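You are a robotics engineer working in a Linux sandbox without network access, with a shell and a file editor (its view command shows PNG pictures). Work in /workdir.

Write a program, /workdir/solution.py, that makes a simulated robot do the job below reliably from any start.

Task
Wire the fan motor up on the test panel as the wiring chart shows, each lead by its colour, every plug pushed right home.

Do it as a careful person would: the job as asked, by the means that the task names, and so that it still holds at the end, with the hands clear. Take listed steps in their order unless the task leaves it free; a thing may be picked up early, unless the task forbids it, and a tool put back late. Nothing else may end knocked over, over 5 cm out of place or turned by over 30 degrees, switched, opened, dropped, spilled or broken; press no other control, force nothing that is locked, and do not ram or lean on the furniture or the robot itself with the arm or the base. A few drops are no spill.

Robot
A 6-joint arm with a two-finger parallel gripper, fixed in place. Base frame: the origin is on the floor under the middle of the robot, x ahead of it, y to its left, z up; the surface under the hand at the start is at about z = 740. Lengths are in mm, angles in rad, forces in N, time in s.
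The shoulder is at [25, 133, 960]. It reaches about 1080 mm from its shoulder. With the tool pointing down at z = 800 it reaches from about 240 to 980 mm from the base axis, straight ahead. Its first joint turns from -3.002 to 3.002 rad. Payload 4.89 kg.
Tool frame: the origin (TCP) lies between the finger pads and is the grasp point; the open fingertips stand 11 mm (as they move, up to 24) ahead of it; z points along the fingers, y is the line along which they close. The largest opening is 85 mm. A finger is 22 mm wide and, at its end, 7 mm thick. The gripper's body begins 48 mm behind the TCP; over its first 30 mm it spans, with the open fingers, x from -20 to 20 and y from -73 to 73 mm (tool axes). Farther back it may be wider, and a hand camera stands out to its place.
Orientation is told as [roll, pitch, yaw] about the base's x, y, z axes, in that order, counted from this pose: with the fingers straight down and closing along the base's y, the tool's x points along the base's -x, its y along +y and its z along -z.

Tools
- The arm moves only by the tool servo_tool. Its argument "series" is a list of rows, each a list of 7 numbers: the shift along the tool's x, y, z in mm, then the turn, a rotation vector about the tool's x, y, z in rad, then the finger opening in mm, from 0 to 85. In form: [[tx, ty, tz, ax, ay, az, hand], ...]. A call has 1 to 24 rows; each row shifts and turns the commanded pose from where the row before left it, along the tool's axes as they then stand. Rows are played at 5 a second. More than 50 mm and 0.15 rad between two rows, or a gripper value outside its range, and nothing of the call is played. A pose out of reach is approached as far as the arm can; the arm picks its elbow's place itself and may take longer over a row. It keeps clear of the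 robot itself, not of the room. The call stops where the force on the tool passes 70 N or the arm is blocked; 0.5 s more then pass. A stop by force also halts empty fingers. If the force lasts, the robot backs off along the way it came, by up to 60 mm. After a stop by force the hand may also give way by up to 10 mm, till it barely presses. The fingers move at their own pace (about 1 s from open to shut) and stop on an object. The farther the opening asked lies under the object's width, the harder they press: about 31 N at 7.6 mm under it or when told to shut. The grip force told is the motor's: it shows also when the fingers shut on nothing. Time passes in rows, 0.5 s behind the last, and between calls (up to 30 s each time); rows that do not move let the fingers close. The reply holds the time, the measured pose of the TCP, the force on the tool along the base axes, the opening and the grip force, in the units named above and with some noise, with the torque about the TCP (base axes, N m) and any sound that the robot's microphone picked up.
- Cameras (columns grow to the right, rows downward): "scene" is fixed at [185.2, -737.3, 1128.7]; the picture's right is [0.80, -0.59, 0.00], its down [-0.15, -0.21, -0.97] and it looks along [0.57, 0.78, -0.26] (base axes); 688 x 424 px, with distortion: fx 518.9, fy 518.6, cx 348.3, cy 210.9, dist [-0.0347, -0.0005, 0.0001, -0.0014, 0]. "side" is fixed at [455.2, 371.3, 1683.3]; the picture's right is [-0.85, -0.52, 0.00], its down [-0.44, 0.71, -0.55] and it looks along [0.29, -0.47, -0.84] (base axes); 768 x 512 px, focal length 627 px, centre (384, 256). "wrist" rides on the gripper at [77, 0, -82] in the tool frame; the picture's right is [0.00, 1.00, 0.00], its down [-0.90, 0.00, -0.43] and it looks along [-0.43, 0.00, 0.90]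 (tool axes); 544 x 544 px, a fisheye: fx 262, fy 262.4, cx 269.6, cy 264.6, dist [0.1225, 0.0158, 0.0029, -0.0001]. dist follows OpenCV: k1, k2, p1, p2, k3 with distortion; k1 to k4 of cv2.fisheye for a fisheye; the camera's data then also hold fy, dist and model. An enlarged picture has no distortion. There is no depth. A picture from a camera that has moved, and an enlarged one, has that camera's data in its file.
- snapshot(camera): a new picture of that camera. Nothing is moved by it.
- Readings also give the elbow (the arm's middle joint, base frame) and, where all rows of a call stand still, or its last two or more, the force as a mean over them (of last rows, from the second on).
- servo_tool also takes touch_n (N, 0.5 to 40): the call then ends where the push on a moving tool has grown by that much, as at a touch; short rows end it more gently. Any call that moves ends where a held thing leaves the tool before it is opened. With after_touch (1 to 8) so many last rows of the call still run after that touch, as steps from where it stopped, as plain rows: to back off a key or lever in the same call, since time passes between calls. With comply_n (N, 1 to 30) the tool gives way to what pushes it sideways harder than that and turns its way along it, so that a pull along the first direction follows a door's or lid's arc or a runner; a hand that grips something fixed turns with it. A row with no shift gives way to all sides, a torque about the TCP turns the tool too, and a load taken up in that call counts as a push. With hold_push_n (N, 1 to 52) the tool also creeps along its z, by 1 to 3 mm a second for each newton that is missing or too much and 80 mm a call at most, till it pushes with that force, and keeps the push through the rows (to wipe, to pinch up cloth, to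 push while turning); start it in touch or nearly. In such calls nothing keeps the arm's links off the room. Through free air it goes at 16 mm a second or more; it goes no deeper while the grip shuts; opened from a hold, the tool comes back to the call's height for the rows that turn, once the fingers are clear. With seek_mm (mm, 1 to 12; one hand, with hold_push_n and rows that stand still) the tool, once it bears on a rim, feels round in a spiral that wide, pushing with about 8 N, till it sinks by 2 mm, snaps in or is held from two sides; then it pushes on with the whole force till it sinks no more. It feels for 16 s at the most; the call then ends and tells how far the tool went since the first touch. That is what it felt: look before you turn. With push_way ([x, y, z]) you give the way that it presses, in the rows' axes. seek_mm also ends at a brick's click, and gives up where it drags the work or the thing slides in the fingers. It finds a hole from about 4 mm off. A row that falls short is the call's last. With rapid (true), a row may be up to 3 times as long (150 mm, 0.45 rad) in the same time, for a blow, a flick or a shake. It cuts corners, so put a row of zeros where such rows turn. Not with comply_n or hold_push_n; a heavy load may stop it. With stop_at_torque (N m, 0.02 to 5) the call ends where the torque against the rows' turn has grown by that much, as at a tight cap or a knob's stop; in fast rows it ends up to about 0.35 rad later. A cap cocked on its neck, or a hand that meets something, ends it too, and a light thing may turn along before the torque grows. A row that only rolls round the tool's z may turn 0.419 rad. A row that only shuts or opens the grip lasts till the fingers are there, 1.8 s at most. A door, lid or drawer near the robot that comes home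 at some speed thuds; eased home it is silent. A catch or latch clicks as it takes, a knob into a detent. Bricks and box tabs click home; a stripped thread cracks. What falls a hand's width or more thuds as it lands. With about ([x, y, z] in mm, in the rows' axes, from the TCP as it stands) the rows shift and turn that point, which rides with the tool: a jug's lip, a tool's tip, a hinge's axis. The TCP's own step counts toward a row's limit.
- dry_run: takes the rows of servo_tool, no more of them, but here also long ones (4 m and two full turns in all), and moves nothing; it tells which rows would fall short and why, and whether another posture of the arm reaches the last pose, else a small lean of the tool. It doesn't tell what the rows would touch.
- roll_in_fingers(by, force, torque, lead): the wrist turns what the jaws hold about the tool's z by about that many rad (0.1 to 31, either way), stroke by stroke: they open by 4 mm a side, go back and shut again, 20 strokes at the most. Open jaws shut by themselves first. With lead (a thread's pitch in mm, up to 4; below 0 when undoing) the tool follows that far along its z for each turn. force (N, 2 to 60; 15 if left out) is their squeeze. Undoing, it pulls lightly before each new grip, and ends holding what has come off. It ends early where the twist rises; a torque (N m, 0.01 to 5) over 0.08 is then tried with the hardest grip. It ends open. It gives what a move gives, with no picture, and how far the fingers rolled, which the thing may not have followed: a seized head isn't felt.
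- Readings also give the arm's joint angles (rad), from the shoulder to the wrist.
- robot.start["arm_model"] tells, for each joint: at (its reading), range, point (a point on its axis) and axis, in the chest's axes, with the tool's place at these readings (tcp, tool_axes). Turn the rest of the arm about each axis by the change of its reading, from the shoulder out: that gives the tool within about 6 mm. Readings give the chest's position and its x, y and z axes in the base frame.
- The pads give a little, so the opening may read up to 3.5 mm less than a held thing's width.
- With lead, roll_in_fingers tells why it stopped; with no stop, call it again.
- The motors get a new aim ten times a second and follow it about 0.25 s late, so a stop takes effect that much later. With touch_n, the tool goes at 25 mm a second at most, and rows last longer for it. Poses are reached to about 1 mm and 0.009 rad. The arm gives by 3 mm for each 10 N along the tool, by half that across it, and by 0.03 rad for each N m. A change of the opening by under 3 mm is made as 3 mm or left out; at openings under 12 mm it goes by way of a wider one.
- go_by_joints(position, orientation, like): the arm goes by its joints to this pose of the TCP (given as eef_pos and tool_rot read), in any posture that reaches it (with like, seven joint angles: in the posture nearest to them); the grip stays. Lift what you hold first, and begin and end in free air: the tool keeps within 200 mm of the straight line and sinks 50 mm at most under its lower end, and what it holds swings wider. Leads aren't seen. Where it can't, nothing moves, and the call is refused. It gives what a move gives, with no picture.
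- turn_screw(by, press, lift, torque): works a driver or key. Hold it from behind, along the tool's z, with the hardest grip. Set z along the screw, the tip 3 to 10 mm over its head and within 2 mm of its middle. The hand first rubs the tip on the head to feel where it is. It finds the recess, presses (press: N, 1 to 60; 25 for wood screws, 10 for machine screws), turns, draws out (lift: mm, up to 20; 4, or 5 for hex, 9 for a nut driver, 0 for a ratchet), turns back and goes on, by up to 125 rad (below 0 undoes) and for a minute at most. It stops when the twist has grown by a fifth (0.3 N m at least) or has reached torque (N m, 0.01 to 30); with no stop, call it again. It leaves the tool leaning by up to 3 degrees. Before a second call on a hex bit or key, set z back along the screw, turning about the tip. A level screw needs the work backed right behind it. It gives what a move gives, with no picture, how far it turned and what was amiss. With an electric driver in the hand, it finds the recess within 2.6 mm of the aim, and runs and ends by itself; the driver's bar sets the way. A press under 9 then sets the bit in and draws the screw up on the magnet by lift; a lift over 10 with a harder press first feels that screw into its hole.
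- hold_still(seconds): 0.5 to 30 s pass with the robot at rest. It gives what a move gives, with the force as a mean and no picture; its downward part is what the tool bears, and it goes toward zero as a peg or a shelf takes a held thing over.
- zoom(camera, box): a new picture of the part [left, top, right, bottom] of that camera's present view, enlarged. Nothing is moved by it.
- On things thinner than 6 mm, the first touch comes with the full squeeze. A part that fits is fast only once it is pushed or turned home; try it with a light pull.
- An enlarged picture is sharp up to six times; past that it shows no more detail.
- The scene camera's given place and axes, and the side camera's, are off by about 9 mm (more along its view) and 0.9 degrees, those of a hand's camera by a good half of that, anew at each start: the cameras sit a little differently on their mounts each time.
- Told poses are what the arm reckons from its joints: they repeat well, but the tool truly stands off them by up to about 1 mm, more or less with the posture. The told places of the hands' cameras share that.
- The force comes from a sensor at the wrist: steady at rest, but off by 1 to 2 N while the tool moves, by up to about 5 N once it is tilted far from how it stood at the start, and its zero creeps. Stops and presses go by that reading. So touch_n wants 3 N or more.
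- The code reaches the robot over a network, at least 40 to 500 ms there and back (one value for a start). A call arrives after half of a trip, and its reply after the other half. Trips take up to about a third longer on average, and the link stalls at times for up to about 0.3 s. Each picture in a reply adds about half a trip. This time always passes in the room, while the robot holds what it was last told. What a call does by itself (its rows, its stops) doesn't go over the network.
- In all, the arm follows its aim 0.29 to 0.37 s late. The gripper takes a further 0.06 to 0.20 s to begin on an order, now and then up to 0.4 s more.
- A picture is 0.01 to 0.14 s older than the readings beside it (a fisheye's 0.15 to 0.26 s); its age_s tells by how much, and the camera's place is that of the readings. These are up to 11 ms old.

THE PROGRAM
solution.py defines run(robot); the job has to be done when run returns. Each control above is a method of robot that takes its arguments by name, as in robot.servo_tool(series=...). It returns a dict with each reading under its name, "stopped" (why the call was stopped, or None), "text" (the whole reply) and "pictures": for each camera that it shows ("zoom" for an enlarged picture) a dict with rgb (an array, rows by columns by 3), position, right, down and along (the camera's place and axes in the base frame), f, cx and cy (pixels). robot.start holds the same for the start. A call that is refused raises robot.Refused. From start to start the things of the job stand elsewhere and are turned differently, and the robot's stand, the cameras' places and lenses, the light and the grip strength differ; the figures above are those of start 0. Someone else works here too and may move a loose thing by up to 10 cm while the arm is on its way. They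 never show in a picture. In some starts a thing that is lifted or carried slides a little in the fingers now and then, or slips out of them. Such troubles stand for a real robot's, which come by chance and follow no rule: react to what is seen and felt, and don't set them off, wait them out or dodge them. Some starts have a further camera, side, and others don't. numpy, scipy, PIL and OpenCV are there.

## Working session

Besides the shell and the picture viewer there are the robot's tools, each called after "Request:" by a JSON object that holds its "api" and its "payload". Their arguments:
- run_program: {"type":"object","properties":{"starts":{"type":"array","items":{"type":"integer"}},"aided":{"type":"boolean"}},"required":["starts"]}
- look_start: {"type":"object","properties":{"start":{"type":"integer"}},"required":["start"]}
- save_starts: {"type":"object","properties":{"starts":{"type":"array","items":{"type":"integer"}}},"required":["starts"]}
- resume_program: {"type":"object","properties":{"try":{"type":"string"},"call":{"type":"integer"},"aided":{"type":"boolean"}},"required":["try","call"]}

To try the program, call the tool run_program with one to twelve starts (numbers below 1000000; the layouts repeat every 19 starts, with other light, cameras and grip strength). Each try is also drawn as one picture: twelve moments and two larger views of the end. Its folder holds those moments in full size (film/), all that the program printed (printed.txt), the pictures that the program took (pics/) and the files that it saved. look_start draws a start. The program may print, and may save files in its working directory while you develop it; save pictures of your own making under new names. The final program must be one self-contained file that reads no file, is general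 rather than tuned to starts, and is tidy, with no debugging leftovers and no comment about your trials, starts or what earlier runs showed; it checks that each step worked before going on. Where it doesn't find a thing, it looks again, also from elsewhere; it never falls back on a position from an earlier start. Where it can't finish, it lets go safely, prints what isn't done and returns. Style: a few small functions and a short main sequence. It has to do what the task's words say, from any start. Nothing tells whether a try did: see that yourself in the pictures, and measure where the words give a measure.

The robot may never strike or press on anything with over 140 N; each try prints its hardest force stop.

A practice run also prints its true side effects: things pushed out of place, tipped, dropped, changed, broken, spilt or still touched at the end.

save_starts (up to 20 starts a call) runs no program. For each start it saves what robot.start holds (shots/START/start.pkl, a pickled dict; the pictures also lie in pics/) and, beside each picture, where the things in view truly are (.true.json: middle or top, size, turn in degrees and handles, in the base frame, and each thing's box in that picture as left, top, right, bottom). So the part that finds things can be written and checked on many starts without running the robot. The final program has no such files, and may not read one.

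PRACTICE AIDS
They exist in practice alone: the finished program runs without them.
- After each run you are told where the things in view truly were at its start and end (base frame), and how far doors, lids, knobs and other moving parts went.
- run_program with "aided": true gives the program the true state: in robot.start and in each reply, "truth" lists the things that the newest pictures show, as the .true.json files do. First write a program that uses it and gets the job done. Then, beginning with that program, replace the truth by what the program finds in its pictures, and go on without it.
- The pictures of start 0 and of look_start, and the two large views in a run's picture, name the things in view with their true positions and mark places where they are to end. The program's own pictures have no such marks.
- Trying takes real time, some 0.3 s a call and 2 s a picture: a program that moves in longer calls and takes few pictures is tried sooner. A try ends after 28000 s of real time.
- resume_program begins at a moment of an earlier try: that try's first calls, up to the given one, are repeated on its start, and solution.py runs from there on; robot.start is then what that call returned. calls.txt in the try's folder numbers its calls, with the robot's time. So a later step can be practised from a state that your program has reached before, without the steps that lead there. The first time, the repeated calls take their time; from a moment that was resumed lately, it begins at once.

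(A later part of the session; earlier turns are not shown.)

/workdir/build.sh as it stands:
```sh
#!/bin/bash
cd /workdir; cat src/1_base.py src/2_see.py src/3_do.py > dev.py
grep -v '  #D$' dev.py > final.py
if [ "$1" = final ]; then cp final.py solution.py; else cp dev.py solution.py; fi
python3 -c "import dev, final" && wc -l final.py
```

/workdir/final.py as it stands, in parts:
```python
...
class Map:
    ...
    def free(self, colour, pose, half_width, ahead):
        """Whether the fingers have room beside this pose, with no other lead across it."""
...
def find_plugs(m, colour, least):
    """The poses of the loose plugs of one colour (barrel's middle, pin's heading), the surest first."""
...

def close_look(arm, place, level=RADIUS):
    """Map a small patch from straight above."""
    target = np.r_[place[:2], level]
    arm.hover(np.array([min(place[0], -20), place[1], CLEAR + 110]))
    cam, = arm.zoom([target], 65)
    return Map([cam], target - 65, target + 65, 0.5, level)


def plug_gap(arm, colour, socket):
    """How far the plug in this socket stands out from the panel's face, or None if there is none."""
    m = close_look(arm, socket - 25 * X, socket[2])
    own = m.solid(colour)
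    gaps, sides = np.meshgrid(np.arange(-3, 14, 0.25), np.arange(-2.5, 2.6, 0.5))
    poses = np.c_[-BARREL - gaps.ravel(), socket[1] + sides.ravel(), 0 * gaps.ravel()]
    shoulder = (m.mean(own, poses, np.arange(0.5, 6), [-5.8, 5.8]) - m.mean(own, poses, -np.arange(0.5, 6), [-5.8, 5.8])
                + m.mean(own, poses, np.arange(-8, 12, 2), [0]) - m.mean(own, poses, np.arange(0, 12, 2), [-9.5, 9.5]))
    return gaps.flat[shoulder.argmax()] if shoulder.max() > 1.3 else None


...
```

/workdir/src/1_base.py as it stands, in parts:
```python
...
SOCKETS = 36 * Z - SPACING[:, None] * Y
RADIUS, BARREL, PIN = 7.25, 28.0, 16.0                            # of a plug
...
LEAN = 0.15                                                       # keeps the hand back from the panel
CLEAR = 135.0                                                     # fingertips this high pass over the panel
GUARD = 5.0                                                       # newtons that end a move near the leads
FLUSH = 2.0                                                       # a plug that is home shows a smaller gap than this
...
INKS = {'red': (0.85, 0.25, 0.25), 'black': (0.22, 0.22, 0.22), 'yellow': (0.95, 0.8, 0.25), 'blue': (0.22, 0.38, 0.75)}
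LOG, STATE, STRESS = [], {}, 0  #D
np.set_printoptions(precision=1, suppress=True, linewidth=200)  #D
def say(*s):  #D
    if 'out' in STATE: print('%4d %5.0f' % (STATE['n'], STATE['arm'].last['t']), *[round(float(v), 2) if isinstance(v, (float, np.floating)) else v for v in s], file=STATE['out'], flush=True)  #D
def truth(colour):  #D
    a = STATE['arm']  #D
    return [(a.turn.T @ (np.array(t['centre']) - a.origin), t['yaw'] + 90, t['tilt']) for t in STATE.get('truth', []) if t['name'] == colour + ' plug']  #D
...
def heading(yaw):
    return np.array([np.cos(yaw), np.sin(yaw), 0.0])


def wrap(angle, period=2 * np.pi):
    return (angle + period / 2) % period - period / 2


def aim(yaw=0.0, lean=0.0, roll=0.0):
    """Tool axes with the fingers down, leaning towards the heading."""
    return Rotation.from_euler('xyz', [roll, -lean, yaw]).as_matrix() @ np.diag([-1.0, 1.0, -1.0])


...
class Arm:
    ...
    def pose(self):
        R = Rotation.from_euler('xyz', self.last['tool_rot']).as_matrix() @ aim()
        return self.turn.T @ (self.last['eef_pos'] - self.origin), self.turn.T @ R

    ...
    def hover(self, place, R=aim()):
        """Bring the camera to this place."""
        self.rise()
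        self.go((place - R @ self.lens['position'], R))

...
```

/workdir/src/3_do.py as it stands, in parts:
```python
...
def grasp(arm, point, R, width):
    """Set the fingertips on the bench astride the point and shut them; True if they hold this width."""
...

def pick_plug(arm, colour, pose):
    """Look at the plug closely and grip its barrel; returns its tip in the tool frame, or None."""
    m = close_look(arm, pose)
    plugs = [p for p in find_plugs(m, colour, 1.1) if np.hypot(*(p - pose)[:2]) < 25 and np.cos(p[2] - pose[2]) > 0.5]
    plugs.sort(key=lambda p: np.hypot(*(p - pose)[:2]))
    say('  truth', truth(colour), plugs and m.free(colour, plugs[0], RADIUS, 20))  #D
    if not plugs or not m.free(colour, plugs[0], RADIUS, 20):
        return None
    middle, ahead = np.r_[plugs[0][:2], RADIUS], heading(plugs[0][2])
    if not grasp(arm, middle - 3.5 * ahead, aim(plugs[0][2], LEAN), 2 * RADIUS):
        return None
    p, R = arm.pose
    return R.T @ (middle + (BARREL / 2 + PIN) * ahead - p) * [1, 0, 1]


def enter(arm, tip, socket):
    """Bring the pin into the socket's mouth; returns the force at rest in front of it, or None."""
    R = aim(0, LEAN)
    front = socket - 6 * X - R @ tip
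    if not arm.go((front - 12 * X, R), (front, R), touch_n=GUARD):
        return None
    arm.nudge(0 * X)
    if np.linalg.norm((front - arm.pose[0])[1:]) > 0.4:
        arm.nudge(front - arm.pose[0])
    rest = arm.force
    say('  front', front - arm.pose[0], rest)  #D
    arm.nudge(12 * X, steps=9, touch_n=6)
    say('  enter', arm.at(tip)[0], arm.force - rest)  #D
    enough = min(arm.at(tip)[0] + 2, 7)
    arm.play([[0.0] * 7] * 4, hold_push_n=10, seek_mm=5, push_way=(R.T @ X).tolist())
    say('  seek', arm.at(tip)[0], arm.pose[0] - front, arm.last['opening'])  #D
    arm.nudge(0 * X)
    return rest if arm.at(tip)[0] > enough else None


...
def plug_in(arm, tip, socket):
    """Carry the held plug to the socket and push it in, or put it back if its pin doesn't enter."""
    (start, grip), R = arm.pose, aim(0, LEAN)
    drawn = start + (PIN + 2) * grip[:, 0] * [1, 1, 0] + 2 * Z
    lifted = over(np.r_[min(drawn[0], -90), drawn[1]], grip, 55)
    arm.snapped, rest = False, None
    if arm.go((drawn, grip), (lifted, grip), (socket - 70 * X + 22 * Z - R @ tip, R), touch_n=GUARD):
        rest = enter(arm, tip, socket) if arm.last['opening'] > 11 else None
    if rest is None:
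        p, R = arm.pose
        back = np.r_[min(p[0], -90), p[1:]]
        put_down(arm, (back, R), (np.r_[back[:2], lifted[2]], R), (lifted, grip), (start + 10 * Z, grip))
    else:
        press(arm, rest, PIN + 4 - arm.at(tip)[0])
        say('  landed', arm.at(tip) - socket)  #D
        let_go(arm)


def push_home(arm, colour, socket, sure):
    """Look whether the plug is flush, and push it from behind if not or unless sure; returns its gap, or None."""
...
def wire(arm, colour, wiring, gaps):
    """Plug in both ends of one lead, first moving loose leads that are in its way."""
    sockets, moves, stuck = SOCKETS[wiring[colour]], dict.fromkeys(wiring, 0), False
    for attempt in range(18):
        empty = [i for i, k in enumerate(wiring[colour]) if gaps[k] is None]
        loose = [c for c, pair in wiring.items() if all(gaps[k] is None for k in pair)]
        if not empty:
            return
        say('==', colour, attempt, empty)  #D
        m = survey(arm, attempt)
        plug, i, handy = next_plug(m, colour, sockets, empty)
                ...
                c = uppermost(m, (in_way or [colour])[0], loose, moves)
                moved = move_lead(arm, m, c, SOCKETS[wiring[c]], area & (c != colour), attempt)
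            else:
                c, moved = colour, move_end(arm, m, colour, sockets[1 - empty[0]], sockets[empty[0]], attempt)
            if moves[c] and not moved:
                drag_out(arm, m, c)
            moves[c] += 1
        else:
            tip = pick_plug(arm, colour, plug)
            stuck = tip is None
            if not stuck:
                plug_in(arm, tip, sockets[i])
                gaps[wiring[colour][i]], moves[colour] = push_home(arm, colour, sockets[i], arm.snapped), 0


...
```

```bash
cd /workdir && ls runs | tail -8; ls runs/024_start310 | head; sed -n '1,400p' runs/024_start310/notes.txt | cut -c1-220 | awk '$1>=290 && $1<=420'
```

```text
021_start302
021_start303
021_start304
022_start208
022_start310
023_start208
024_start310
025_start208
calls.txt
film
film.png
log.pkl
notes.txt
pics
printed.txt
solution.py
 292  2185      !  stopped in row 8: the force on the tool changed by as much as was asked; the commanded pos
 292  2188   down -0.12 [-0.1 -0.1  0.6] [-0.  -0.1  2.9]
 293  2189   shut 2.9 29.6 -0.12 [ 0.4 -0.1  0.4]
 298  2231 == yellow 2 [0, 1]
 306  2236   plugs yellow [(array([-204.6, -232.3,   50.3]), 1.48), (array([-256.2, -184.3,  -28.8]), 1.43)]
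 306  2236   stretch 215.33 0
 309  2243   plugs yellow [(array([-257.2, -183.5,  -25.8]), 1.61), (array([-206.4, -233.7,   49.3]), 1.18)]
 309  2243   truth [(array([-202.3, -230. ,    7. ]), 230.0, 90), (array([-253.4, -186.2,   10. ]), 160.0, 102)] True
 313  2251      !  stopped in row 7: the force on the tool changed by as much as was asked; the commanded pos
 313  2254   down -0.33 [ 0.5 -0.1  1. ] [ 0.  -0.1  2.7]
 314  2255   shut 13.7 29.8 -0.13 [0.6 0.5 0.8]
 318  2273   front [-0.3  0.7 -0.2] [ 0.1 -0.  -0.2]
 319  2273      !  stopped in row 9: the force on the tool changed by as much as was asked; the commanded pos
 319  2276   enter 1.23 [-0.5  0.1 -0.3]
 320  2293   seek 1.75 [7.8 5.  1.4] 13.2
 328  2317   gap yellow -165.0 -3.0 -2.5 0.0 []
 328  2317 == yellow 3 [0, 1]
 336  2321   plugs yellow [(array([-153.1, -248.4,   34.5]), 1.5), (array([-253.1, -183.6,  -31.2]), 1.47)]
 336  2321   stretch 174.36 0
 336  2321   cross {'yellow': (94, []), 'blue': (89, [])}
 336  2321 move yellow to [-279. -248.    0.] bend -1.0
 336  2321   cable spots 94 47 [47, 46, 48, 45, 49, 44, 50, 43, 51, 42, 52, 41]
 339  2328   cable 47 [-343.9 -274.6  143.4] [-343.9 -276.6  145.4] 0.81 True
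 343  2337      !  stopped in row 7: the force on the tool changed by as much as was asked; the commanded pos
 343  2339   down -0.01 [0.1 0.2 0.2] [ 0.3 -0.1  3. ]
 344  2341   shut 3.1 30.4 -0.03 [0.3 0.2 0.2]
 349  2376 == yellow 4 [0, 1]
 357  2381   plugs yellow [(array([-225.7, -279.4,   33.7]), 1.49), (array([-225.3, -208.3,  -40.3]), 1.45)]
 357  2381   stretch 253.09 0
 360  2388   plugs yellow [(array([-225.9, -208.8,  -40.9]), 1.61), (array([-225.1, -278.3,   32.9]), 0.55)]
 360  2388   truth [(array([-223.2, -279.1,    7. ]), 213.0, 90), (array([-222.4, -212.1,   10. ]), 145.0, 102)] True
 364  2397      !  stopped in row 7: the force on the tool changed by as much as was asked; the commanded pos
 364  2400   down -0.26 [ 0.5 -0.3  0.7] [-0.6  0.1  2.8]
 365  2401   shut 13.7 29.3 0.04 [ 0.2 -0.1  0.8]
 368  2416   front [-0.1 -0.   0. ] [ 0.1 -0.1 -0.4]
 369  2416      !  stopped in row 9: the force on the tool changed by as much as was asked; the commanded pos
 369  2419   enter 0.65 [-0.8  0.1  0.1]
 370  2436   seek 1.51 [ 7.6 -1.8  4.8] 13.2
 378  2458   gap yellow -165.0 -3.0 -2.5 0.0 []
 378  2458 == yellow 5 [0, 1]
 386  2463   plugs yellow [(array([-193.7, -297.7,   12.7]), 1.45), (array([-224. , -210.9,  -54.8]), 1.43), (array([-235.9, -307.2, -167.1]), 1.15)]
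 386  2463   stretch 234.85 0
 389  2470   plugs yellow [(array([-224.8, -209.9,  -52.1]), 1.6)]
 389  2470   truth [(array([-190.2, -298. ,    7. ]), 192.0, 90), (array([-222.4, -214.1,   11. ]), 134.0, 104)] True
 393  2479      !  stopped in row 7: the force on the tool changed by as much as was asked; the commanded pos
 393  2482   down -0.26 [ 0.7 -0.3  0.6] [ 0.1 -0.2  2.8]
 394  2483   shut 13.7 29.9 -0.01 [0.8 0.2 0.7]
 397  2498   front [-0.4  0.1 -0.3] [ 0.3 -0.2 -0.6]
 398  2498      !  stopped in row 8: the force on the tool changed by as much as was asked; the commanded pos
 398  2500   enter 1.02 [-0.7  0.3  0.1]
 399  2518   seek 1.06 [7.1 5.2 2.3] 13.2
 407  2540   gap yellow -165.0 -3.0 -2.5 0.0 []
 407  2540 == yellow 6 [0, 1]
 415  2544   plugs yellow [(array([-222. , -211.6,  -60.2]), 1.47), (array([-182.4, -304.1,    5.6]), 1.46)]
 415  2544   stretch 229.45 0
 418  2551   plugs yellow [(array([-223. , -211. ,  -60.3]), 1.6)]
 418  2551   truth [(array([-179.1, -305. ,    7. ]), 184.0, 90), (array([-220.4, -215.1,   11. ]), 126.0, 104)] True
```

```bash
cd /workdir && python3 -m tmp.cl 024_start310:309,360,389 2>&1 | tail -10
```

```text
(no output)
```

View /workdir/tmp/a.png

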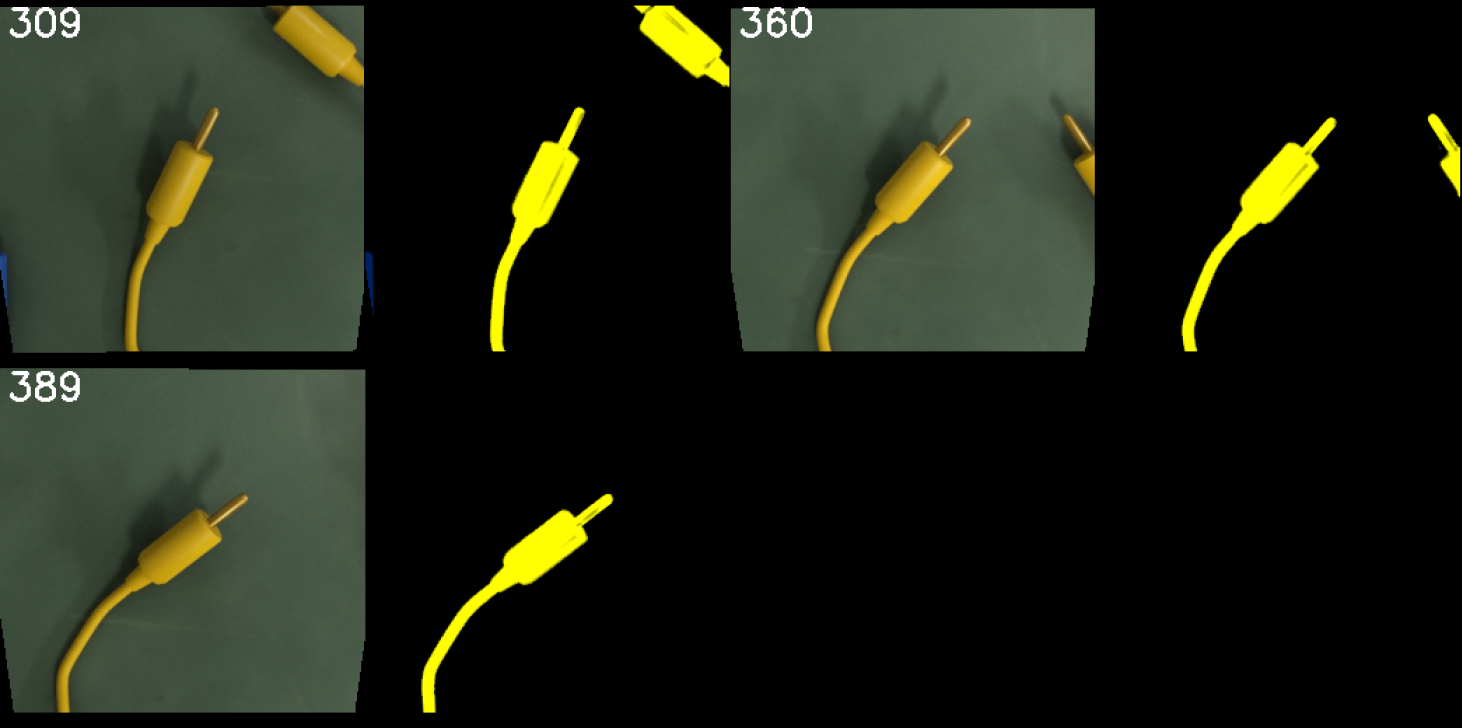

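```bash
cd /workdir && cp final.py final_v2.py && cp -r src src_bak3 && python3 - <<'E'
p='src/3_do.py'
s=open(p).read()
old="""        rest = enter(arm, tip, socket) if arm.last['opening'] > 11 else None
"""
new="""        for raised in (0, 8):                                     # a plug that lay tilted has its tip higher
            if rest is None and arm.last['opening'] > 11:
                rest = enter(arm, tip + raised * R[2], socket)
"""
assert old in s
open(p,'w').write(s.replace(old,new))
E
./build.sh; cat tmp/mkres.py; head -5 runs/024_start310/calls.txt; sed -n 285,312p runs/024_start310/calls.txt; wc -l runs/024_start310/calls.txt; head -30 runs/024_start310/notes.txt | cut -c1-200
```

```text
778 final.py
import sys,pickle
run=sys.argv[1]; order=sys.argv[2].split(',')
o,T,mt=pickle.load(open(f'runs/{run}/log.pkl','rb'))['frame']
W={'red':[0,2],'black':[1,5],'yellow':[3,6],'blue':[4,7]}
s=open('dev.py').read().replace("self.camera(robot.start['pictures']['wrist'])","self.camera(robot.robot.snapshot(camera='wrist')['pictures']['wrist'])").replace("self.robot, self.last, self.hand, self.snapped = robot, robot.start,","self.robot, self.last, self.hand, self.snapped = robot, robot.robot.hold_still(seconds=0.6),")
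s+=f'''

def main(arm, gaps):
    arm.origin, arm.turn, arm.mount = np.array({o.tolist()}), np.array({T.tolist()}), np.array({mt.tolist()})
    wiring = {dict((c,W[c]) for c in order)}
    for c, pair in wiring.items():
        for k in pair:
            gaps[k] = plug_gap(arm, c, SOCKETS[k]) if {len(sys.argv)>3} else None
    wire_all(arm, wiring, gaps)
    print('unfinished', unfinished(gaps))
'''
open('solution.py','w').write(s)
1 2.5 s servo_tool
2 3.9 s hold_still
3 4.2 s snapshot
4 7.0 s servo_tool
5 8.4 s hold_still
285 678.7 s servo_tool
286 680.1 s hold_still
287 680.4 s zoom
288 680.8 s dry_run
289 684.2 s servo_tool
290 690.3 s servo_tool
291 692.6 s servo_tool
292 694.1 s servo_tool
293 714.5 s servo_tool
294 723.5 s servo_tool
295 727.3 s hold_still
296 728.8 s servo_tool
297 730.2 s servo_tool
298 731.8 s servo_tool
299 733.5 s servo_tool
300 737.1 s servo_tool
301 738.5 s hold_still
302 738.8 s snapshot
303 740.3 s servo_tool
304 741.7 s hold_still
305 742.1 s zoom
306 742.6 s zoom
307 743.0 s zoom
308 743.5 s zoom
309 743.9 s zoom
310 744.3 s zoom
311 748.2 s servo_tool
312 749.6 s hold_still
1762 runs/024_start310/calls.txt
   0  1491 == red 0 [0, 1]
   8  1494   plugs red [(array([-149.8,  -50. ,   50.9]), 1.53), (array([ -65. , -160.6,   34. ]), 1.51)]
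   8  1494   stretch 164.96 1
   8  1494   cross {'red': (90, [(37, 'black', True), (52, 'yellow', True), (71, 'yellow', True)]), 'black': (60, [(46, 'red', False)]), 'yellow': (53, [(31, 'red', False), (51, 'red', False)]), 'blue
   8  1494 move black to [-215. -332.    0.] bend 1.0
   8  1494   cable spots 60 30 [38, 21, 39, 20, 40, 19, 41, 18, 17, 16, 15, 14]
  11  1502   cable 38 [-210.1 -198.3  -85.9] [-211.4 -198.3  -86.9] 0.77 True
  15  1512      !  stopped in row 7: the force on the tool changed by as much as was asked; the commanded pos
  15  1514   down -0.02 [ 0.  -0.5  1.1] [ 0.1 -0.2  3. ]
  16  1516   shut 2.9 29.6 -0.02 [ 0.  -0.6  0.6]
  21  1563 == red 1 [0, 1]
  29  1568   plugs red [(array([-149.3,  -49.3,   51. ]), 1.49), (array([ -64.4, -160.1,   34.1]), 1.47)]
  29  1568   stretch 164.75 1
  29  1568   cross {'red': (91, [(34, 'black', True), (42, 'black', True), (52, 'yellow', True), (71, 'yellow', True)]), 'black': (89, [(28, 'red', False), (36, 'red', False)]), 'yellow': (53, [(31, '
  29  1568 move black to [-214. -333.    0.] bend 1.0
  29  1568   cable spots 89 44 [44, 43, 45, 46, 47, 48, 49, 50, 51, 52, 53, 54]
  32  1575   cable 43 [-268.1 -228.8 -155.4] [-268.1 -228.8 -157.8] 0.75 True
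  36  1584      !  stopped in row 7: the force on the tool changed by as much as was asked; the commanded pos
  36  1586   down -0.15 [0.6 0.1 0.8] [-0.3  0.1  2.9]
  37  1587   shut 2.9 29.8 -0.15 [ 0.3 -0.2  0.5]
  42  1627 == red 2 [0, 1]
  50  1632   plugs red [(array([-150.4,  -50.6,   50.4]), 1.55), (array([ -65.7, -161. ,   34. ]), 1.51)]
  50  1632   stretch 165.25 1
  50  1632   cross {'red': (89, [(51, 'yellow', True), (70, 'yellow', True)]), 'black': (89, []), 'yellow': (52, [(31, 'red', False), (50, 'red', False)]), 'blue': (20, [])}
  50  1632 move yellow to [-227. -474.    0.] bend 1.0
  50  1632   cable spots 52 26 [26, 25, 24, 23, 40, 41, 10, 42]
  53  1639   cable 24 [-222.4  -85.3  -29.5] [-228.4  -82.6  -27.3] 0.83 True
  57  1648      !  stopped in row 8: the force on the tool changed by as much as was asked; the commanded pos
  57  1650   down -0.27 [ 0.5 -0.4  1.1] [ 0.1 -0.1  2.7]
  58  1652   shut 7.2 29.2 -0.27 [ 0.1 -0.3  0.7]
```

```bash
cd /workdir && tail -3 runs/024_start310/notes.txt | cut -c1-160; awk '$2>=2215 && $2<=2245' runs/024_start310/calls.txt; tail -2 runs/024_start310/calls.txt; python3 tmp/mkres.py 024_start310 yellow,blue,red,black look
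```

```text
1146  4444   gap yellow -330.0 -1.5 0.5 1.82 [(array([  -8.1, -330.6,   36. ]), 180.0, 90)]
1149  4447   gap blue -211.0 -0.5 0.0 1.83 [(array([  -9.4, -211.6,   36. ]), 0.0, 90)]
1152  4452   gap blue -376.0 -1.0 0.5 1.83 [(array([  -9. , -376.6,   36. ]), 0.0, 90)]
905 2226.6 s servo_tool
906 2227.9 s servo_tool
907 2229.4 s servo_tool
908 2231.1 s servo_tool
909 2234.7 s servo_tool
910 2236.1 s hold_still
911 2236.3 s zoom
912 2236.8 s zoom
913 2237.2 s zoom
914 2237.6 s zoom
915 2238.1 s zoom
916 2238.5 s zoom
917 2241.3 s servo_tool
918 2242.7 s hold_still
919 2242.9 s zoom
920 2243.4 s dry_run
1761 4451.6 s hold_still
1762 4451.9 s zoom
```

Request:
{"api": "resume_program", "payload": {"try": "024_start310", "call": 908, "aided": true}}

```text
start 310: the program ran to its end; ended at 3734 s after 631 calls; force stops 0; side effects: none; picture: runs/026_start310/film.png
truly, at the start (base frame, mm): red test lead middle [570.0, 68.0, 743.0]; red plug middle [628.0, 180.0, 747.0], turned -55.0 degrees; red plug middle [695.0, 85.0, 747.0], turned -55.0 degrees; yellow test lead middle [616.0, -293.0, 743.0]; yellow plug middle [679.0, -186.0, 747.0], turned -55.0 degrees; yellow plug middle [745.0, -281.0, 747.0], turned -55.0 degrees; blue test lead middle [523.0, 310.0, 743.0]; blue plug middle [635.0, 368.0, 747.0], turned -90.0 degrees; blue plug middle [635.0, 252.0, 747.0], turned -90.0 degrees; black test lead middle [567.0, -19.0, 744.0]; black plug middle [684.0, 20.0, 747.0], turned -99.0 degrees; black plug middle [672.0, -96.0, 747.0], turned -100.0 degrees
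truly, at the end (base frame, mm): red test lead middle [639.0, 185.0, 757.0]; red plug middle [749.0, 245.0, 776.0], turned -90.0 degrees; red plug middle [749.0, 126.0, 776.0], turned -90.0 degrees; yellow test lead middle [644.0, -5.0, 766.0]; yellow plug middle [749.0, -85.0, 776.0], turned 90.0 degrees; yellow plug middle [749.0, 80.0, 776.0], turned 90.0 degrees; blue test lead middle [642.0, -47.0, 763.0]; blue plug middle [749.0, 34.0, 776.0], turned -90.0 degrees; blue plug middle [749.0, -131.0, 776.0], turned -90.0 degrees; black test lead middle [653.0, 78.0, 760.0]; black plug middle [749.0, 195.0, 776.0], turned -90.0 degrees; black plug middle [749.0, -39.0, 776.0], turned -90.0 degrees; wiring chart middle [914.0, 205.0, 873.0], turned -90.0 degrees; hanger bolt middle [800.0, -387.0, 769.0], turned -90.0 degrees; brass bush middle [735.0, -387.0, 757.0], turned -90.0 degrees; wing nut middle [670.0, -387.0, 757.0], turned -105.0 degrees
unfinished []
```

```bash
cd /workdir && python3 tmp/sum.py runs/026_start310 | cut -c1-900; grep -n -A34 -m1 'front' runs/026_start310/notes.txt | cut -c1-200
```

```text
runs/026_start310 (NONE) (NONE) (NONE) (NONE) (-0.5) (-0.5) (-1.0) (-1.5) 
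  yellow |24 g13.7 e1 s1 e2 s6 NOSNAP (NONE)  |78 mv-yel g2.4  |99 g13.7 e0 s1 e1 s4 NOSNAP (NONE)  |148 mv-yel g2.9  |169 mv-yel g2.9  |191 mv-blu g3.1  |212 g13.7 e5 s11 ok (-1.5)  |246 g13.7 e2 s3 e2 s5 NOSNAP (5.5)  |297 END g3.6  |317 mv-blu g2.9  |338 g13.7 e3 s4 e4 s6 NOSNAP (5.0)  |390 END g3.1  |410 g13.7 e4 s4 e4 s7 NOSNAP (7.0)  |460 END g3.1  |480 g13.7 e5 s13 ok (-1.0) 
  blue |515 mv-blu g3.1  |536 g13.2 e5 s13 ok (-1.5)  |570 g13.9 e5 s13 ok (-1.0) 
  FINAL (-0.5) (-1.5) (-1.0) (-1.5) (-0.5) (-1.0) (-1.0) (-2.0)
17:  44  2309   front [-0.7 -0.3  0.4] [0.  0.3 0.1]
18-  45  2309      !  stopped in row 8: the force on the tool changed by as much as was asked; the commanded pos
19-  45  2312   enter 0.53 [-0.6 -0.4 -0.3]
20-  46  2329   seek 1.46 [ 7.6 -1.9  4.6] 13.2
21-  50  2336   front [-0.3  0.1  0.1] [ 0.8 -0.3 -0.1]
22-  51  2336      !  stopped in row 9: the force on the tool changed by as much as was asked; the commanded pos
23-  51  2339   enter 1.79 [-1.2  0.7 -0.3]
24-  52  2339      !  stopped in row 4: it sank and bears again, or is held from two sides; the commanded pose i
25-  52  2352   seek 5.71 [12.   0.2 -1.2] 13.2
26-  53  2354     press 14.64 [-1.2 -0.6 -0.1] [-164.9   45. ] 13.2
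27-  54  2355     press 14.64 [-5.  -1.5  0.8] [-164.8   45. ] 13.2
28-  55  2357     press 14.64 [-10.2  -0.2   2.1] [-165.    45.1] 13.2
29-  56  2358     press 14.54 [-14.4  -0.9   3.1] [-164.9   45.2] 13.2
30-  57  2360     press 14.24 [-16.2  -0.3   1.4] [-165.    45.3] 13.2
31-  58  2361     press 13.64 [-20.8  -1.2   1.8] [-165.2   45.4] 13.2
32-  59  2363     press 13.14 [-22.9  -0.7   2.1] [-165.2   44.6] 13.2
33-  60  2364     press 13.04 [-22.9  -0.6  -1.5] [-165.2   44.7] 13.2
34-  61  2366     press 12.74 [-25.   -1.3   1.5] [-165.2   44.3] 13.2
35-  62  2368     press 12.64 [-25.8   0.3  -1.2] [-165.3   44.4] 13.2
36-  63  2369     press 12.04 [-27.3  -1.3   1.7] [-165.3   44. ] 13.2
37-  64  2371     press 11.94 [-28.2  -0.9  -2.3] [-165.3   44.1] 13.2
38-  65  2372     press 11.54 [-29.1  -0.6   0.8] [-165.3   43.8] 13.2
39-  66  2374     press 11.44 [-29.   -0.7  -0.6] [-165.2   43.9] 13.2
40-  67  2375     press 10.54 [-29.5   0.3   0.9] [-165.3   43.4] 13.2
41-  68  2377     press 10.04 [-29.7   0.2  -0.6] [-165.2   43.6] 13.2
42-  69  2378     press 9.24 [-29.6   0.4   0.9] [-165.4   43.3] 13.2
43-  70  2380     press 8.54 [-29.9   0.3  -2.5] [-165.2   43.4] 13.2
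44-  71  2382     press 7.74 [-29.8   0.4   1. ] [-165.5   43.3] 13.2
45-  72  2383     press 7.04 [-30.1   0.3  -0.8] [-165.4   43.3] 13.2
46-  72  2383     pressed False 7.04 [-30.1   0.3  -0.8]
47-  73  2385   landed [ 12.4  -0.9 -13. ]
48-  78  2391   gap yellow -165.0 -3.0 -2.5 0.0 []
49-  78  2391 == yellow 1 [0, 1]
50-  86  2395   plugs yellow [(array([-150.1, -241.9,   46.3]), 1.5), (array([ -93.1, -200.7,  -57.2]), 1.48)]
51-  86  2395   stretch 159.3 1
```

```bash
cd /workdir && awk '$1>=246 && $1<=300' runs/026_start310/notes.txt | cut -c1-200 | grep -v '    press'; for r in runs/016_* runs/017_* runs/020_* runs/021_*; do python3 tmp/sum.py $r; done | grep -o 'e-\?[0-9]* s-\?[0-9]* [^|]*' | awk '{k=($3=="ok")?"ok":$0; c[k]++} END{for(k in c) print c[k], k}'
```

```text
 246  2850   gap yellow -330.0 -1.5 0.5 1.81 [(array([  -9.1, -330.6,   36. ]), 180.0, 89)]
 246  2850 == yellow 7 [0]
 254  2855   plugs yellow [(array([-196.6, -168.3,   19.6]), 1.53)]
 257  2862   plugs yellow [(array([-198.3, -168.6,   18.9]), 1.61)]
 257  2862   truth [(array([  -9.1, -330.6,   36. ]), 180.0, 89), (array([-194.5, -169. ,   11. ]), 207.0, 105)] True
 261  2870      !  stopped in row 7: the force on the tool changed by as much as was asked; the commanded pos
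 261  2872   down -0.31 [0.1 0.3 0.6] [-0.5  0.1  2.7]
 262  2874   shut 13.7 29.9 -0.01 [0.1 0.5 0.6]
 266  2890   front [-0.3  0.3 -0.5] [ 0.1  0.4 -0.7]
 267  2890      !  stopped in row 9: the force on the tool changed by as much as was asked; the commanded pos
 267  2892   enter 1.92 [-1.2 -0.2  0.1]
 268  2910   seek 2.61 [8.6 0.5 5.5] 13.2
 272  2917   front [-0.5 -0.3  0.3] [ 0.2  0.3 -0.4]
 273  2917      !  stopped in row 10: the force on the tool changed by as much as was asked; the commanded po
 273  2920   enter 2.45 [-0.6 -0.   0.1]
 274  2937   seek 5.15 [11.2  5.8  0.4] 13.2
 286  2956   landed [ 20.6   5.2 -12.5]
 291  2962   gap yellow -165.0 5.5 2.5 1.61 [(array([ -19.5, -163.6,   22. ]), 173.0, 123)]
 297  2975 == yellow 8 [0]
1 e-1 s5 NOSNAP (7.0) NOSNAP (5.0) ok (-1.0) 
1 e0 s6 NOSNAP (6.5) ok (-1.0) 
1 e4 s12 NOSNAP (3.0) ok (-1.0)  
1 e1 s3 (NONE)  
1 e3 s11 NOSNAP (4.0) ok (-0.5)  
240 ok
```

```bash
cd /workdir && cp src_bak3/*.py src/ && python3 - <<'E'
def sub(p, old, new):
    s=open(p).read(); assert s.count(old)==1, old
    open(p,'w').write(s.replace(old,new))
p='src/2_see.py'
sub(p,'''def close_look(arm, place, level=RADIUS):
    """Map a small patch from straight above."""
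    target = np.r_[place[:2], level]
    arm.hover(np.array([min(place[0], -20), place[1], CLEAR + 110]))
''','''def close_look(arm, place, level=RADIUS, aside=0 * X):
    """Map a small patch from straight above, or from so far aside."""
    target = np.r_[place[:2], level]
    arm.hover(np.array([min(place[0], -20), place[1], EYE]) + aside)
''')
sub(p,'''def plug_gap(arm, colour, socket):
''','''def plug_near(m, colour, pose):
    """The loose plug that lies at about this pose, or None."""
    plugs = [p for p in find_plugs(m, colour, 1.1) if np.hypot(*(p - pose)[:2]) < 25 and np.cos(p[2] - pose[2]) > 0.5]
    return min(plugs, key=lambda p: np.hypot(*(p - pose)[:2]), default=None)


def plug_tilt(arm, colour, plug):
    """How steeply a bent cable holds the pin up, told by how far the plug seems to turn when seen from its side."""
    left = np.copysign(110, np.sin(plug[2]))
    seen = plug_near(close_look(arm, plug, aside=left * heading(plug[2] + np.pi / 2)), colour, plug)
    return 0.0 if seen is None else np.clip(wrap(plug[2] - seen[2]) * (EYE - RADIUS) / left, 0, 0.4)


def plug_gap(arm, colour, socket):
''')
p='src/1_base.py'
sub(p,'''GUARD = 5.0 ''','''EYE = CLEAR + 110                                                 # the camera's height for a close look
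GUARD = 5.0 ''')
p='src/3_do.py'
s=open(p).read()
a=s.index('def pick_plug'); b=s.index('def enter(')
s=s[:a]+'''def pick_plug(arm, colour, pose, wary):
    """Look at the plug closely, if wary also from its side, and grip it; returns its tip in the tool frame, or None."""
    m = close_look(arm, pose)
    plug = plug_near(m, colour, pose)
    say('  truth', truth(colour), plug is not None and m.free(colour, plug, RADIUS, 20))  #D
    if plug is None or not m.free(colour, plug, RADIUS, 20):
        return None
    wary = wary or ALWAYS  #D
    tilt = plug_tilt(arm, colour, plug) if wary else 0.0
    say('  tilt', tilt * 57.3, [t[2] - 90 for t in truth(colour) if np.hypot(*(t[0] - plug)[:2]) < 12])  #D
    middle, ahead = np.r_[plug[:2], RADIUS + BARREL / 2 * np.sin(tilt)], -aim(plug[2], tilt)[:, 0]
    if not grasp(arm, middle - 3.5 * ahead, aim(plug[2], LEAN + tilt), 2 * RADIUS):
        return None
    p, R = arm.pose
    return R.T @ (middle + (BARREL / 2 + PIN) * ahead - p) * [1, 0, 1]


'''+s[b:]
open(p,'w').write(s)
sub(p,"sockets, moves, stuck = SOCKETS[wiring[colour]], dict.fromkeys(wiring, 0), False","sockets, moves, stuck, missed = SOCKETS[wiring[colour]], dict.fromkeys(wiring, 0), False, False")
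sub(p,"""            tip = pick_plug(arm, colour, plug)
            stuck = tip is None
            if not stuck:
                plug_in(arm, tip, sockets[i])
                gaps[wiring[colour][i]], moves[colour] = push_home(arm, colour, sockets[i], arm.snapped), 0
""","""            tip = pick_plug(arm, colour, plug, missed)
            stuck = tip is None
            if not stuck:
                plug_in(arm, tip, sockets[i])
                gap = gaps[wiring[colour][i]] = push_home(arm, colour, sockets[i], arm.snapped)
                moves[colour], missed = 0, missed or gap is None
""")
sub('src/1_base.py',"LOG, STATE, STRESS = [], {}, 0  #D","LOG, STATE, STRESS, ALWAYS = [], {}, 0, 0  #D")
E
./build.sh; awk 'length>120' final.py; python3 tmp/mkres.py 024_start310 yellow,blue,red,black look
```

```text
791 final.py
```

Request:
{"api": "resume_program", "payload": {"try": "024_start310", "call": 908, "aided": true}}

```text
start 310: the program ran to its end; ended at 2747 s after 255 calls; force stops 0; side effects: none; picture: runs/027_start310/film.png
truly, at the start (base frame, mm): red test lead middle [570.0, 68.0, 743.0]; red plug middle [628.0, 180.0, 747.0], turned -55.0 degrees; red plug middle [695.0, 85.0, 747.0], turned -55.0 degrees; yellow test lead middle [616.0, -293.0, 743.0]; yellow plug middle [679.0, -186.0, 747.0], turned -55.0 degrees; yellow plug middle [745.0, -281.0, 747.0], turned -55.0 degrees; blue test lead middle [523.0, 310.0, 743.0]; blue plug middle [635.0, 368.0, 747.0], turned -90.0 degrees; blue plug middle [635.0, 252.0, 747.0], turned -90.0 degrees; black test lead middle [567.0, -19.0, 744.0]; black plug middle [684.0, 20.0, 747.0], turned -99.0 degrees; black plug middle [672.0, -96.0, 747.0], turned -100.0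 degrees
truly, at the end (base frame, mm): red test lead middle [639.0, 184.0, 757.0]; red plug middle [749.0, 245.0, 776.0], turned -90.0 degrees; red plug middle [749.0, 126.0, 776.0], turned -90.0 degrees; yellow test lead middle [644.0, -4.0, 767.0]; yellow plug middle [749.0, -85.0, 776.0], turned 90.0 degrees; yellow plug middle [749.0, 80.0, 776.0], turned 90.0 degrees; blue test lead middle [642.0, -46.0, 760.0]; blue plug middle [749.0, 34.0, 776.0], turned -90.0 degrees; blue plug middle [749.0, -131.0, 776.0], turned -90.0 degrees; black test lead middle [653.0, 80.0, 760.0]; black plug middle [749.0, 195.0, 776.0], turned -90.0 degrees; black plug middle [749.0, -39.0, 776.0], turned -91.0 degrees; wiring chart middle [914.0, 205.0, 873.0], turned -90.0 degrees; hanger bolt middle [800.0, -387.0, 769.0], turned -90.0 degrees; brass bush middle [735.0, -387.0, 757.0], turned -90.0 degrees; wing nut middle [670.0, -387.0, 757.0], turned -105.0 degrees
unfinished []
```

```bash
cd /workdir && python3 tmp/sum.py runs/027_start310 | cut -c1-900; grep -E 'tilt|front|seek|enter|landed' runs/027_start310/notes.txt | cut -c1-200; sed -i 's/ALWAYS = \[\], {}, 0, 0/ALWAYS = [], {}, 0, 1/' src/1_base.py; ./build.sh
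```

```text
runs/027_start310 (NONE) (NONE) (NONE) (NONE) (-0.5) (-0.5) (-1.0) (-1.5) 
  yellow |24 g13.7 e1 s1 (NONE)  |53 g13.7 e0 s9 ok (-0.5)  |103 g13.9 e5 s13 ok (-1.5) 
  blue |140 mv-blu g3.1  |161 g13.9 e5 s12 ok (-1.0)  |195 g13.9 e5 s11 ok (-1.5) 
  FINAL (-0.5) (-1.5) (-1.0) (-1.0) (-0.5) (-0.5) (-1.0) (-1.5)
  35  2280   tilt 0.0 [12]
  43  2310   front [ 0.  -0.3  0.1] [ 0.   0.3 -0.1]
  44  2313   enter 0.58 [-0.5 -0.5 -0.3]
  45  2331   seek 1.4 [7.7 5.8 1.5] 13.2
  67  2370   tilt 0.0 [0]
  75  2398   front [ 0.4  0.1 -0. ] [ 0.3  0.1 -0.6]
  76  2401   enter 0.37 [-0.6 -0.7  0.1]
  77  2408   seek 8.92 [15.2 -1.1 -2.8] 13.2
  98  2441   landed [19.4 -0.6 -3.5]
 117  2462   tilt 0.0 [0]
 125  2488   front [ 0.1  0.3 -0.2] [ 0.4  0.1 -0.5]
 126  2491   enter 5.11 [-1.9 -1.5 -0.7]
 127  2496   seek 13.4 [19.8 -0.8  0. ] 13.7
 135  2508   landed [18.1 -0.6 -1. ]
 172  2597   tilt 0.0 [0]
 181  2628   front [-0.3  0.4 -0.3] [ 0.1 -0.  -0.4]
 182  2631   enter 5.36 [-3.5 -0.6  0.7]
 183  2634   seek 12.22 [18.5 -0.4  1.1] 13.9
 190  2645   landed [17.  -0.6 -0. ]
 206  2664   tilt 0.0 [0]
 214  2692   front [-0.  -0.2  0. ] [ 0.1  0.2 -0.6]
 215  2695   enter 4.69 [-4.1 -2.4  1. ]
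 216  2698   seek 11.37 [17.4 -0.9  0.5] 13.9
 224  2710   landed [16.  -0.5  0.6]
791 final.py
```

```bash
cd /workdir && python3 tmp/mkres.py 024_start310 yellow,blue,red,black look; awk '$1>=45 && $1<=100' runs/027_start310/notes.txt | cut -c1-220
```

```text
  45  2331   seek 1.4 [7.7 5.8 1.5] 13.2
  53  2354   gap yellow -165.0 -3.0 -2.5 0.0 []
  53  2354 == yellow 1 [0, 1]
  61  2359   plugs yellow [(array([-151.4, -242.4,   48.9]), 1.49), (array([-257. , -188.6,  -30.2]), 1.49)]
  61  2359   stretch 170.1 0
  64  2366   plugs yellow [(array([-257.8, -188.2,  -30.3]), 1.61)]
  64  2366   truth [(array([-149.3, -240.9,    7. ]), 229.0, 90), (array([-254.4, -191.2,    7. ]), 149.0, 90)] True
  67  2370   plugs yellow [(array([-257.7, -188. ,  -30.7]), 1.58)]
  67  2370   tilt 0.0 [0]
  71  2378      !  stopped in row 7: the force on the tool changed by as much as was asked; the commanded pos
  71  2381   down -0.26 [0.3 0.  1. ] [-0.7 -0.   2.8]
  72  2382   shut 13.7 29.6 0.04 [0.5 0.3 1.1]
  75  2398   front [ 0.4  0.1 -0. ] [ 0.3  0.1 -0.6]
  76  2398      !  stopped in row 8: the force on the tool changed by as much as was asked; the commanded pos
  76  2401   enter 0.37 [-0.6 -0.7  0.1]
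  77  2401      !  stopped in row 4: it sank and bears again, or is held from two sides; the commanded pose i
  77  2408   seek 8.92 [15.2 -1.1 -2.8] 13.2
  78  2409     press 11.08 [ 2.3  0.5 -0.7] [-166.1   51.3] 13.2
  79  2411     press 11.08 [-2.1  0.9  0.8] [-166.2   51.4] 13.2
  80  2412     press 10.98 [-6.8 -0.   1.9] [-166.1   51.5] 13.2
  81  2414     press 10.78 [-8.9  0.7  2.4] [-166.2   51.5] 13.2
  82  2416     press 10.18 [-11.3  -0.2   1.2] [-166.2   51.8] 13.2
  83  2417     press 10.18 [-16.1   0.4   1.8] [-166.2   51.9] 13.2
  84  2419     press 9.98 [-20.7  -0.7   2.6] [-166.2   52. ] 13.2
  85  2420     press 9.68 [-23.1   0.1   4.5] [-166.2   51.8] 13.2
  86  2422     press 9.28 [-22.7  -2.   -0. ] [-165.9   51.8] 13.2
  87  2423     press 9.18 [-24.5   0.6   1.8] [-166.1   51.8] 13.2
  88  2425     press 8.98 [-24.8  -0.9   0.3] [-166.    51.9] 13.2
  89  2426     press 8.18 [-25.8  -0.4   2.1] [-166.1   51.8] 13.2
  90  2428     press 7.48 [-25.8  -0.6  -1. ] [-166.2   51.8] 13.2
  91  2430     press 6.78 [-26.7  -0.6   2.3] [-166.1   51.9] 13.2
  92  2431     press 6.38 [-26.7  -0.8  -1.1] [-166.1   52.1] 13.2
  93  2433     press 5.98 [-27.4  -0.7   0.6] [-165.9   51.8] 13.2
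  94  2434     press 5.38 [-27.1  -0.7  -1.5] [-166.2   52.1] 13.2
  95  2436     press 4.98 [-28.1  -0.6   2.2] [-166.2   52.1] 13.2
  96  2437     press 3.18 [-26.9  -0.7  -2.1] [-166.    52.5] 13.2
  97  2437      ! snap 
  97  2439     press 0.18 [-19.4  -0.8   0.1] [-166.    52.2] 13.2
  97  2439     pressed True 0.18 [-19.4  -0.8   0.1]
  98  2441   landed [19.4 -0.6 -3.5]
```

Request:
{"api": "resume_program", "payload": {"try": "024_start310", "call": 908, "aided": true}}

```text
start 310: the program ran to its end; ended at 2652 s after 224 calls; force stops 0; side effects: none; picture: runs/028_start310/film.png
truly, at the start (base frame, mm): red test lead middle [570.0, 68.0, 743.0]; red plug middle [628.0, 180.0, 747.0], turned -55.0 degrees; red plug middle [695.0, 85.0, 747.0], turned -55.0 degrees; yellow test lead middle [616.0, -293.0, 743.0]; yellow plug middle [679.0, -186.0, 747.0], turned -55.0 degrees; yellow plug middle [745.0, -281.0, 747.0], turned -55.0 degrees; blue test lead middle [523.0, 310.0, 743.0]; blue plug middle [635.0, 368.0, 747.0], turned -90.0 degrees; blue plug middle [635.0, 252.0, 747.0], turned -90.0 degrees; black test lead middle [567.0, -19.0, 744.0]; black plug middle [684.0, 20.0, 747.0], turned -99.0 degrees; black plug middle [672.0, -96.0, 747.0], turned -100.0 degrees
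truly, at the end (base frame, mm): red test lead middle [639.0, 184.0, 757.0]; red plug middle [749.0, 245.0, 776.0], turned -90.0 degrees; red plug middle [749.0, 126.0, 776.0], turned -90.0 degrees; yellow test lead middle [644.0, -5.0, 767.0]; yellow plug middle [749.0, -85.0, 776.0], turned 90.0 degrees; yellow plug middle [749.0, 80.0, 776.0], turned 90.0 degrees; blue test lead middle [642.0, -47.0, 760.0]; blue plug middle [749.0, 34.0, 776.0], turned -90.0 degrees; blue plug middle [749.0, -131.0, 776.0], turned -90.0 degrees; black test lead middle [653.0, 80.0, 760.0]; black plug middle [749.0, 195.0, 776.0], turned -90.0 degrees; black plug middle [749.0, -39.0, 776.0], turned -91.0 degrees; wiring chart middle [914.0, 205.0, 873.0], turned -90.0 degrees; hanger bolt middle [800.0, -387.0, 769.0], turned -90.0 degrees; brass bush middle [735.0, -387.0, 757.0], turned -90.0 degrees; wing nut middle [670.0, -387.0, 757.0], turned -105.0 degrees
unfinished []
```

```bash
cd /workdir && python3 tmp/sum.py runs/028_start310 | cut -c1-900; grep -E 'tilt|front|seek|enter|landed|shut' runs/028_start310/notes.txt | cut -c1-200
```

```text
runs/028_start310 (NONE) (NONE) (NONE) (NONE) (-0.5) (-0.5) (-1.0) (-1.5) 
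  yellow |24 g13.9 e5 s12 ok (-1.0)  |62 g13.9 e4 s13 ok (-1.0) 
  blue |99 mv-blu g3.6  |120 g13.9 e4 s11 ok (-0.5)  |160 g13.9 e5 s12 ok (-1.5) 
  FINAL (-0.5) (-1.0) (-1.0) (-1.0) (-0.5) (-0.5) (-0.5) (-1.5)
  38  2281   tilt 11.52 [12]
  43  2293   shut 13.9 30.1 0.11 [1.2 0.4 1.2]
  47  2311   front [-0.2 -0.1  0.3] [0.3 0.1 0. ]
  48  2314   enter 4.72 [-4.3 -2.6  1.4]
  49  2318   seek 11.56 [18.2 -1.3  1.5] 13.9
  57  2330   landed [16.2 -0.4 -0.1]
  76  2352   tilt 0.0 [0]
  81  2365   shut 13.9 29.9 -0.05 [ 0.6 -0.2  0.8]
  84  2377   front [ 0.3  0.3 -0. ] [ 0.3  0.  -0.2]
  85  2380   enter 3.56 [-0.1 -0.4  0.2]
  86  2384   seek 13.16 [19.5 -0.4  0.9] 13.9
  94  2396   landed [18.1 -0.8  0.2]
 115  2428   shut 3.6 29.6 0.0 [ 0.4 -0.1 -0. ]
 134  2489   tilt 0.5 [0]
 139  2501   shut 13.9 29.4 0.07 [0.5 0.5 0.7]
 143  2519   front [-0.6 -0.1  0.1] [ 0.2  0.1 -0.4]
 144  2522   enter 4.38 [-5.2 -2.6  3.4]
 145  2526   seek 10.55 [17.1 -0.2  1.7] 13.9
 155  2541   landed [17.1 -0.7 -0.7]
 174  2564   tilt 0.0 [0]
 179  2577   shut 13.9 29.9 -0.04 [0.6 0.5 0.7]
 183  2593   front [ 0.6 -0.4 -0.5] [ 0.1  0.3 -0.6]
 184  2596   enter 4.81 [-3.4 -2.5  0.7]
 185  2600   seek 11.62 [18.  -0.6  0.9] 13.9
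 193  2612   landed [16.5 -0.5 -0. ]
```

```bash
cd /workdir && sed -i 's/ALWAYS = \[\], {}, 0, 1/ALWAYS = [], {}, 0, 0/' src/1_base.py && ./build.sh final && awk 'length>120' final.py; grep -nE 'say\(|keep\(|STATE|ALWAYS|STRESS|pickle|truth|open\(' solution.py; python3 -m pyflakes solution.py 2>&1 | head; diff final_v2.py solution.py
```

```text
791 final.py
python3.13: No module named pyflakes
24a25
> EYE = CLEAR + 110                                                 # the camera's height for a close look
456,457c457,458
< def close_look(arm, place, level=RADIUS):
<     """Map a small patch from straight above."""
---
> def close_look(arm, place, level=RADIUS, aside=0 * X):
>     """Map a small patch from straight above, or from so far aside."""
459c460
<     arm.hover(np.array([min(place[0], -20), place[1], CLEAR + 110]))
---
>     arm.hover(np.array([min(place[0], -20), place[1], EYE]) + aside)
463a465,477
> def plug_near(m, colour, pose):
>     """The loose plug that lies at about this pose, or None."""
>     plugs = [p for p in find_plugs(m, colour, 1.1) if np.hypot(*(p - pose)[:2]) < 25 and np.cos(p[2] - pose[2]) > 0.5]
>     return min(plugs, key=lambda p: np.hypot(*(p - pose)[:2]), default=None)
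> 
> 
> def plug_tilt(arm, colour, plug):
>     """How steeply a bent cable holds the pin up, told by how far the plug seems to turn when seen from its side."""
>     left = np.copysign(110, np.sin(plug[2]))
>     seen = plug_near(close_look(arm, plug, aside=left * heading(plug[2] + np.pi / 2)), colour, plug)
>     return 0.0 if seen is None else np.clip(wrap(plug[2] - seen[2]) * (EYE - RADIUS) / left, 0, 0.4)
> 
> 
604,605c618,619
< def pick_plug(arm, colour, pose):
<     """Look at the plug closely and grip its barrel; returns its tip in the tool frame, or None."""
---
> def pick_plug(arm, colour, pose, wary):
>     """Look at the plug closely, if wary also from its side, and grip it; returns its tip in the tool frame, or None."""
607,609c621,622
<     plugs = [p for p in find_plugs(m, colour, 1.1) if np.hypot(*(p - pose)[:2]) < 25 and np.cos(p[2] - pose[2]) > 0.5]
<     plugs.sort(key=lambda p: np.hypot(*(p - pose)[:2]))
<     if not plugs or not m.free(colour, plugs[0], RADIUS, 20):
---
>     plug = plug_near(m, colour, pose)
>     if plug is None or not m.free(colour, plug, RADIUS, 20):
611,612c624,626
<     middle, ahead = np.r_[plugs[0][:2], RADIUS], heading(plugs[0][2])
<     if not grasp(arm, middle - 3.5 * ahead, aim(plugs[0][2], LEAN), 2 * RADIUS):
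---
>     tilt = plug_tilt(arm, colour, plug) if wary else 0.0
>     middle, ahead = np.r_[plug[:2], RADIUS + BARREL / 2 * np.sin(tilt)], -aim(plug[2], tilt)[:, 0]
>     if not grasp(arm, middle - 3.5 * ahead, aim(plug[2], LEAN + tilt), 2 * RADIUS):
715c729
<     sockets, moves, stuck = SOCKETS[wiring[colour]], dict.fromkeys(wiring, 0), False
---
>     sockets, moves, stuck, missed = SOCKETS[wiring[colour]], dict.fromkeys(wiring, 0), False, False
739c753
<             tip = pick_plug(arm, colour, plug)
---
>             tip = pick_plug(arm, colour, plug, missed)
743c757,758
<                 gaps[wiring[colour][i]], moves[colour] = push_home(arm, colour, sockets[i], arm.snapped), 0
---
>                 gap = gaps[wiring[colour][i]] = push_home(arm, colour, sockets[i], arm.snapped)
>                 moves[colour], missed = 0, missed or gap is None
```

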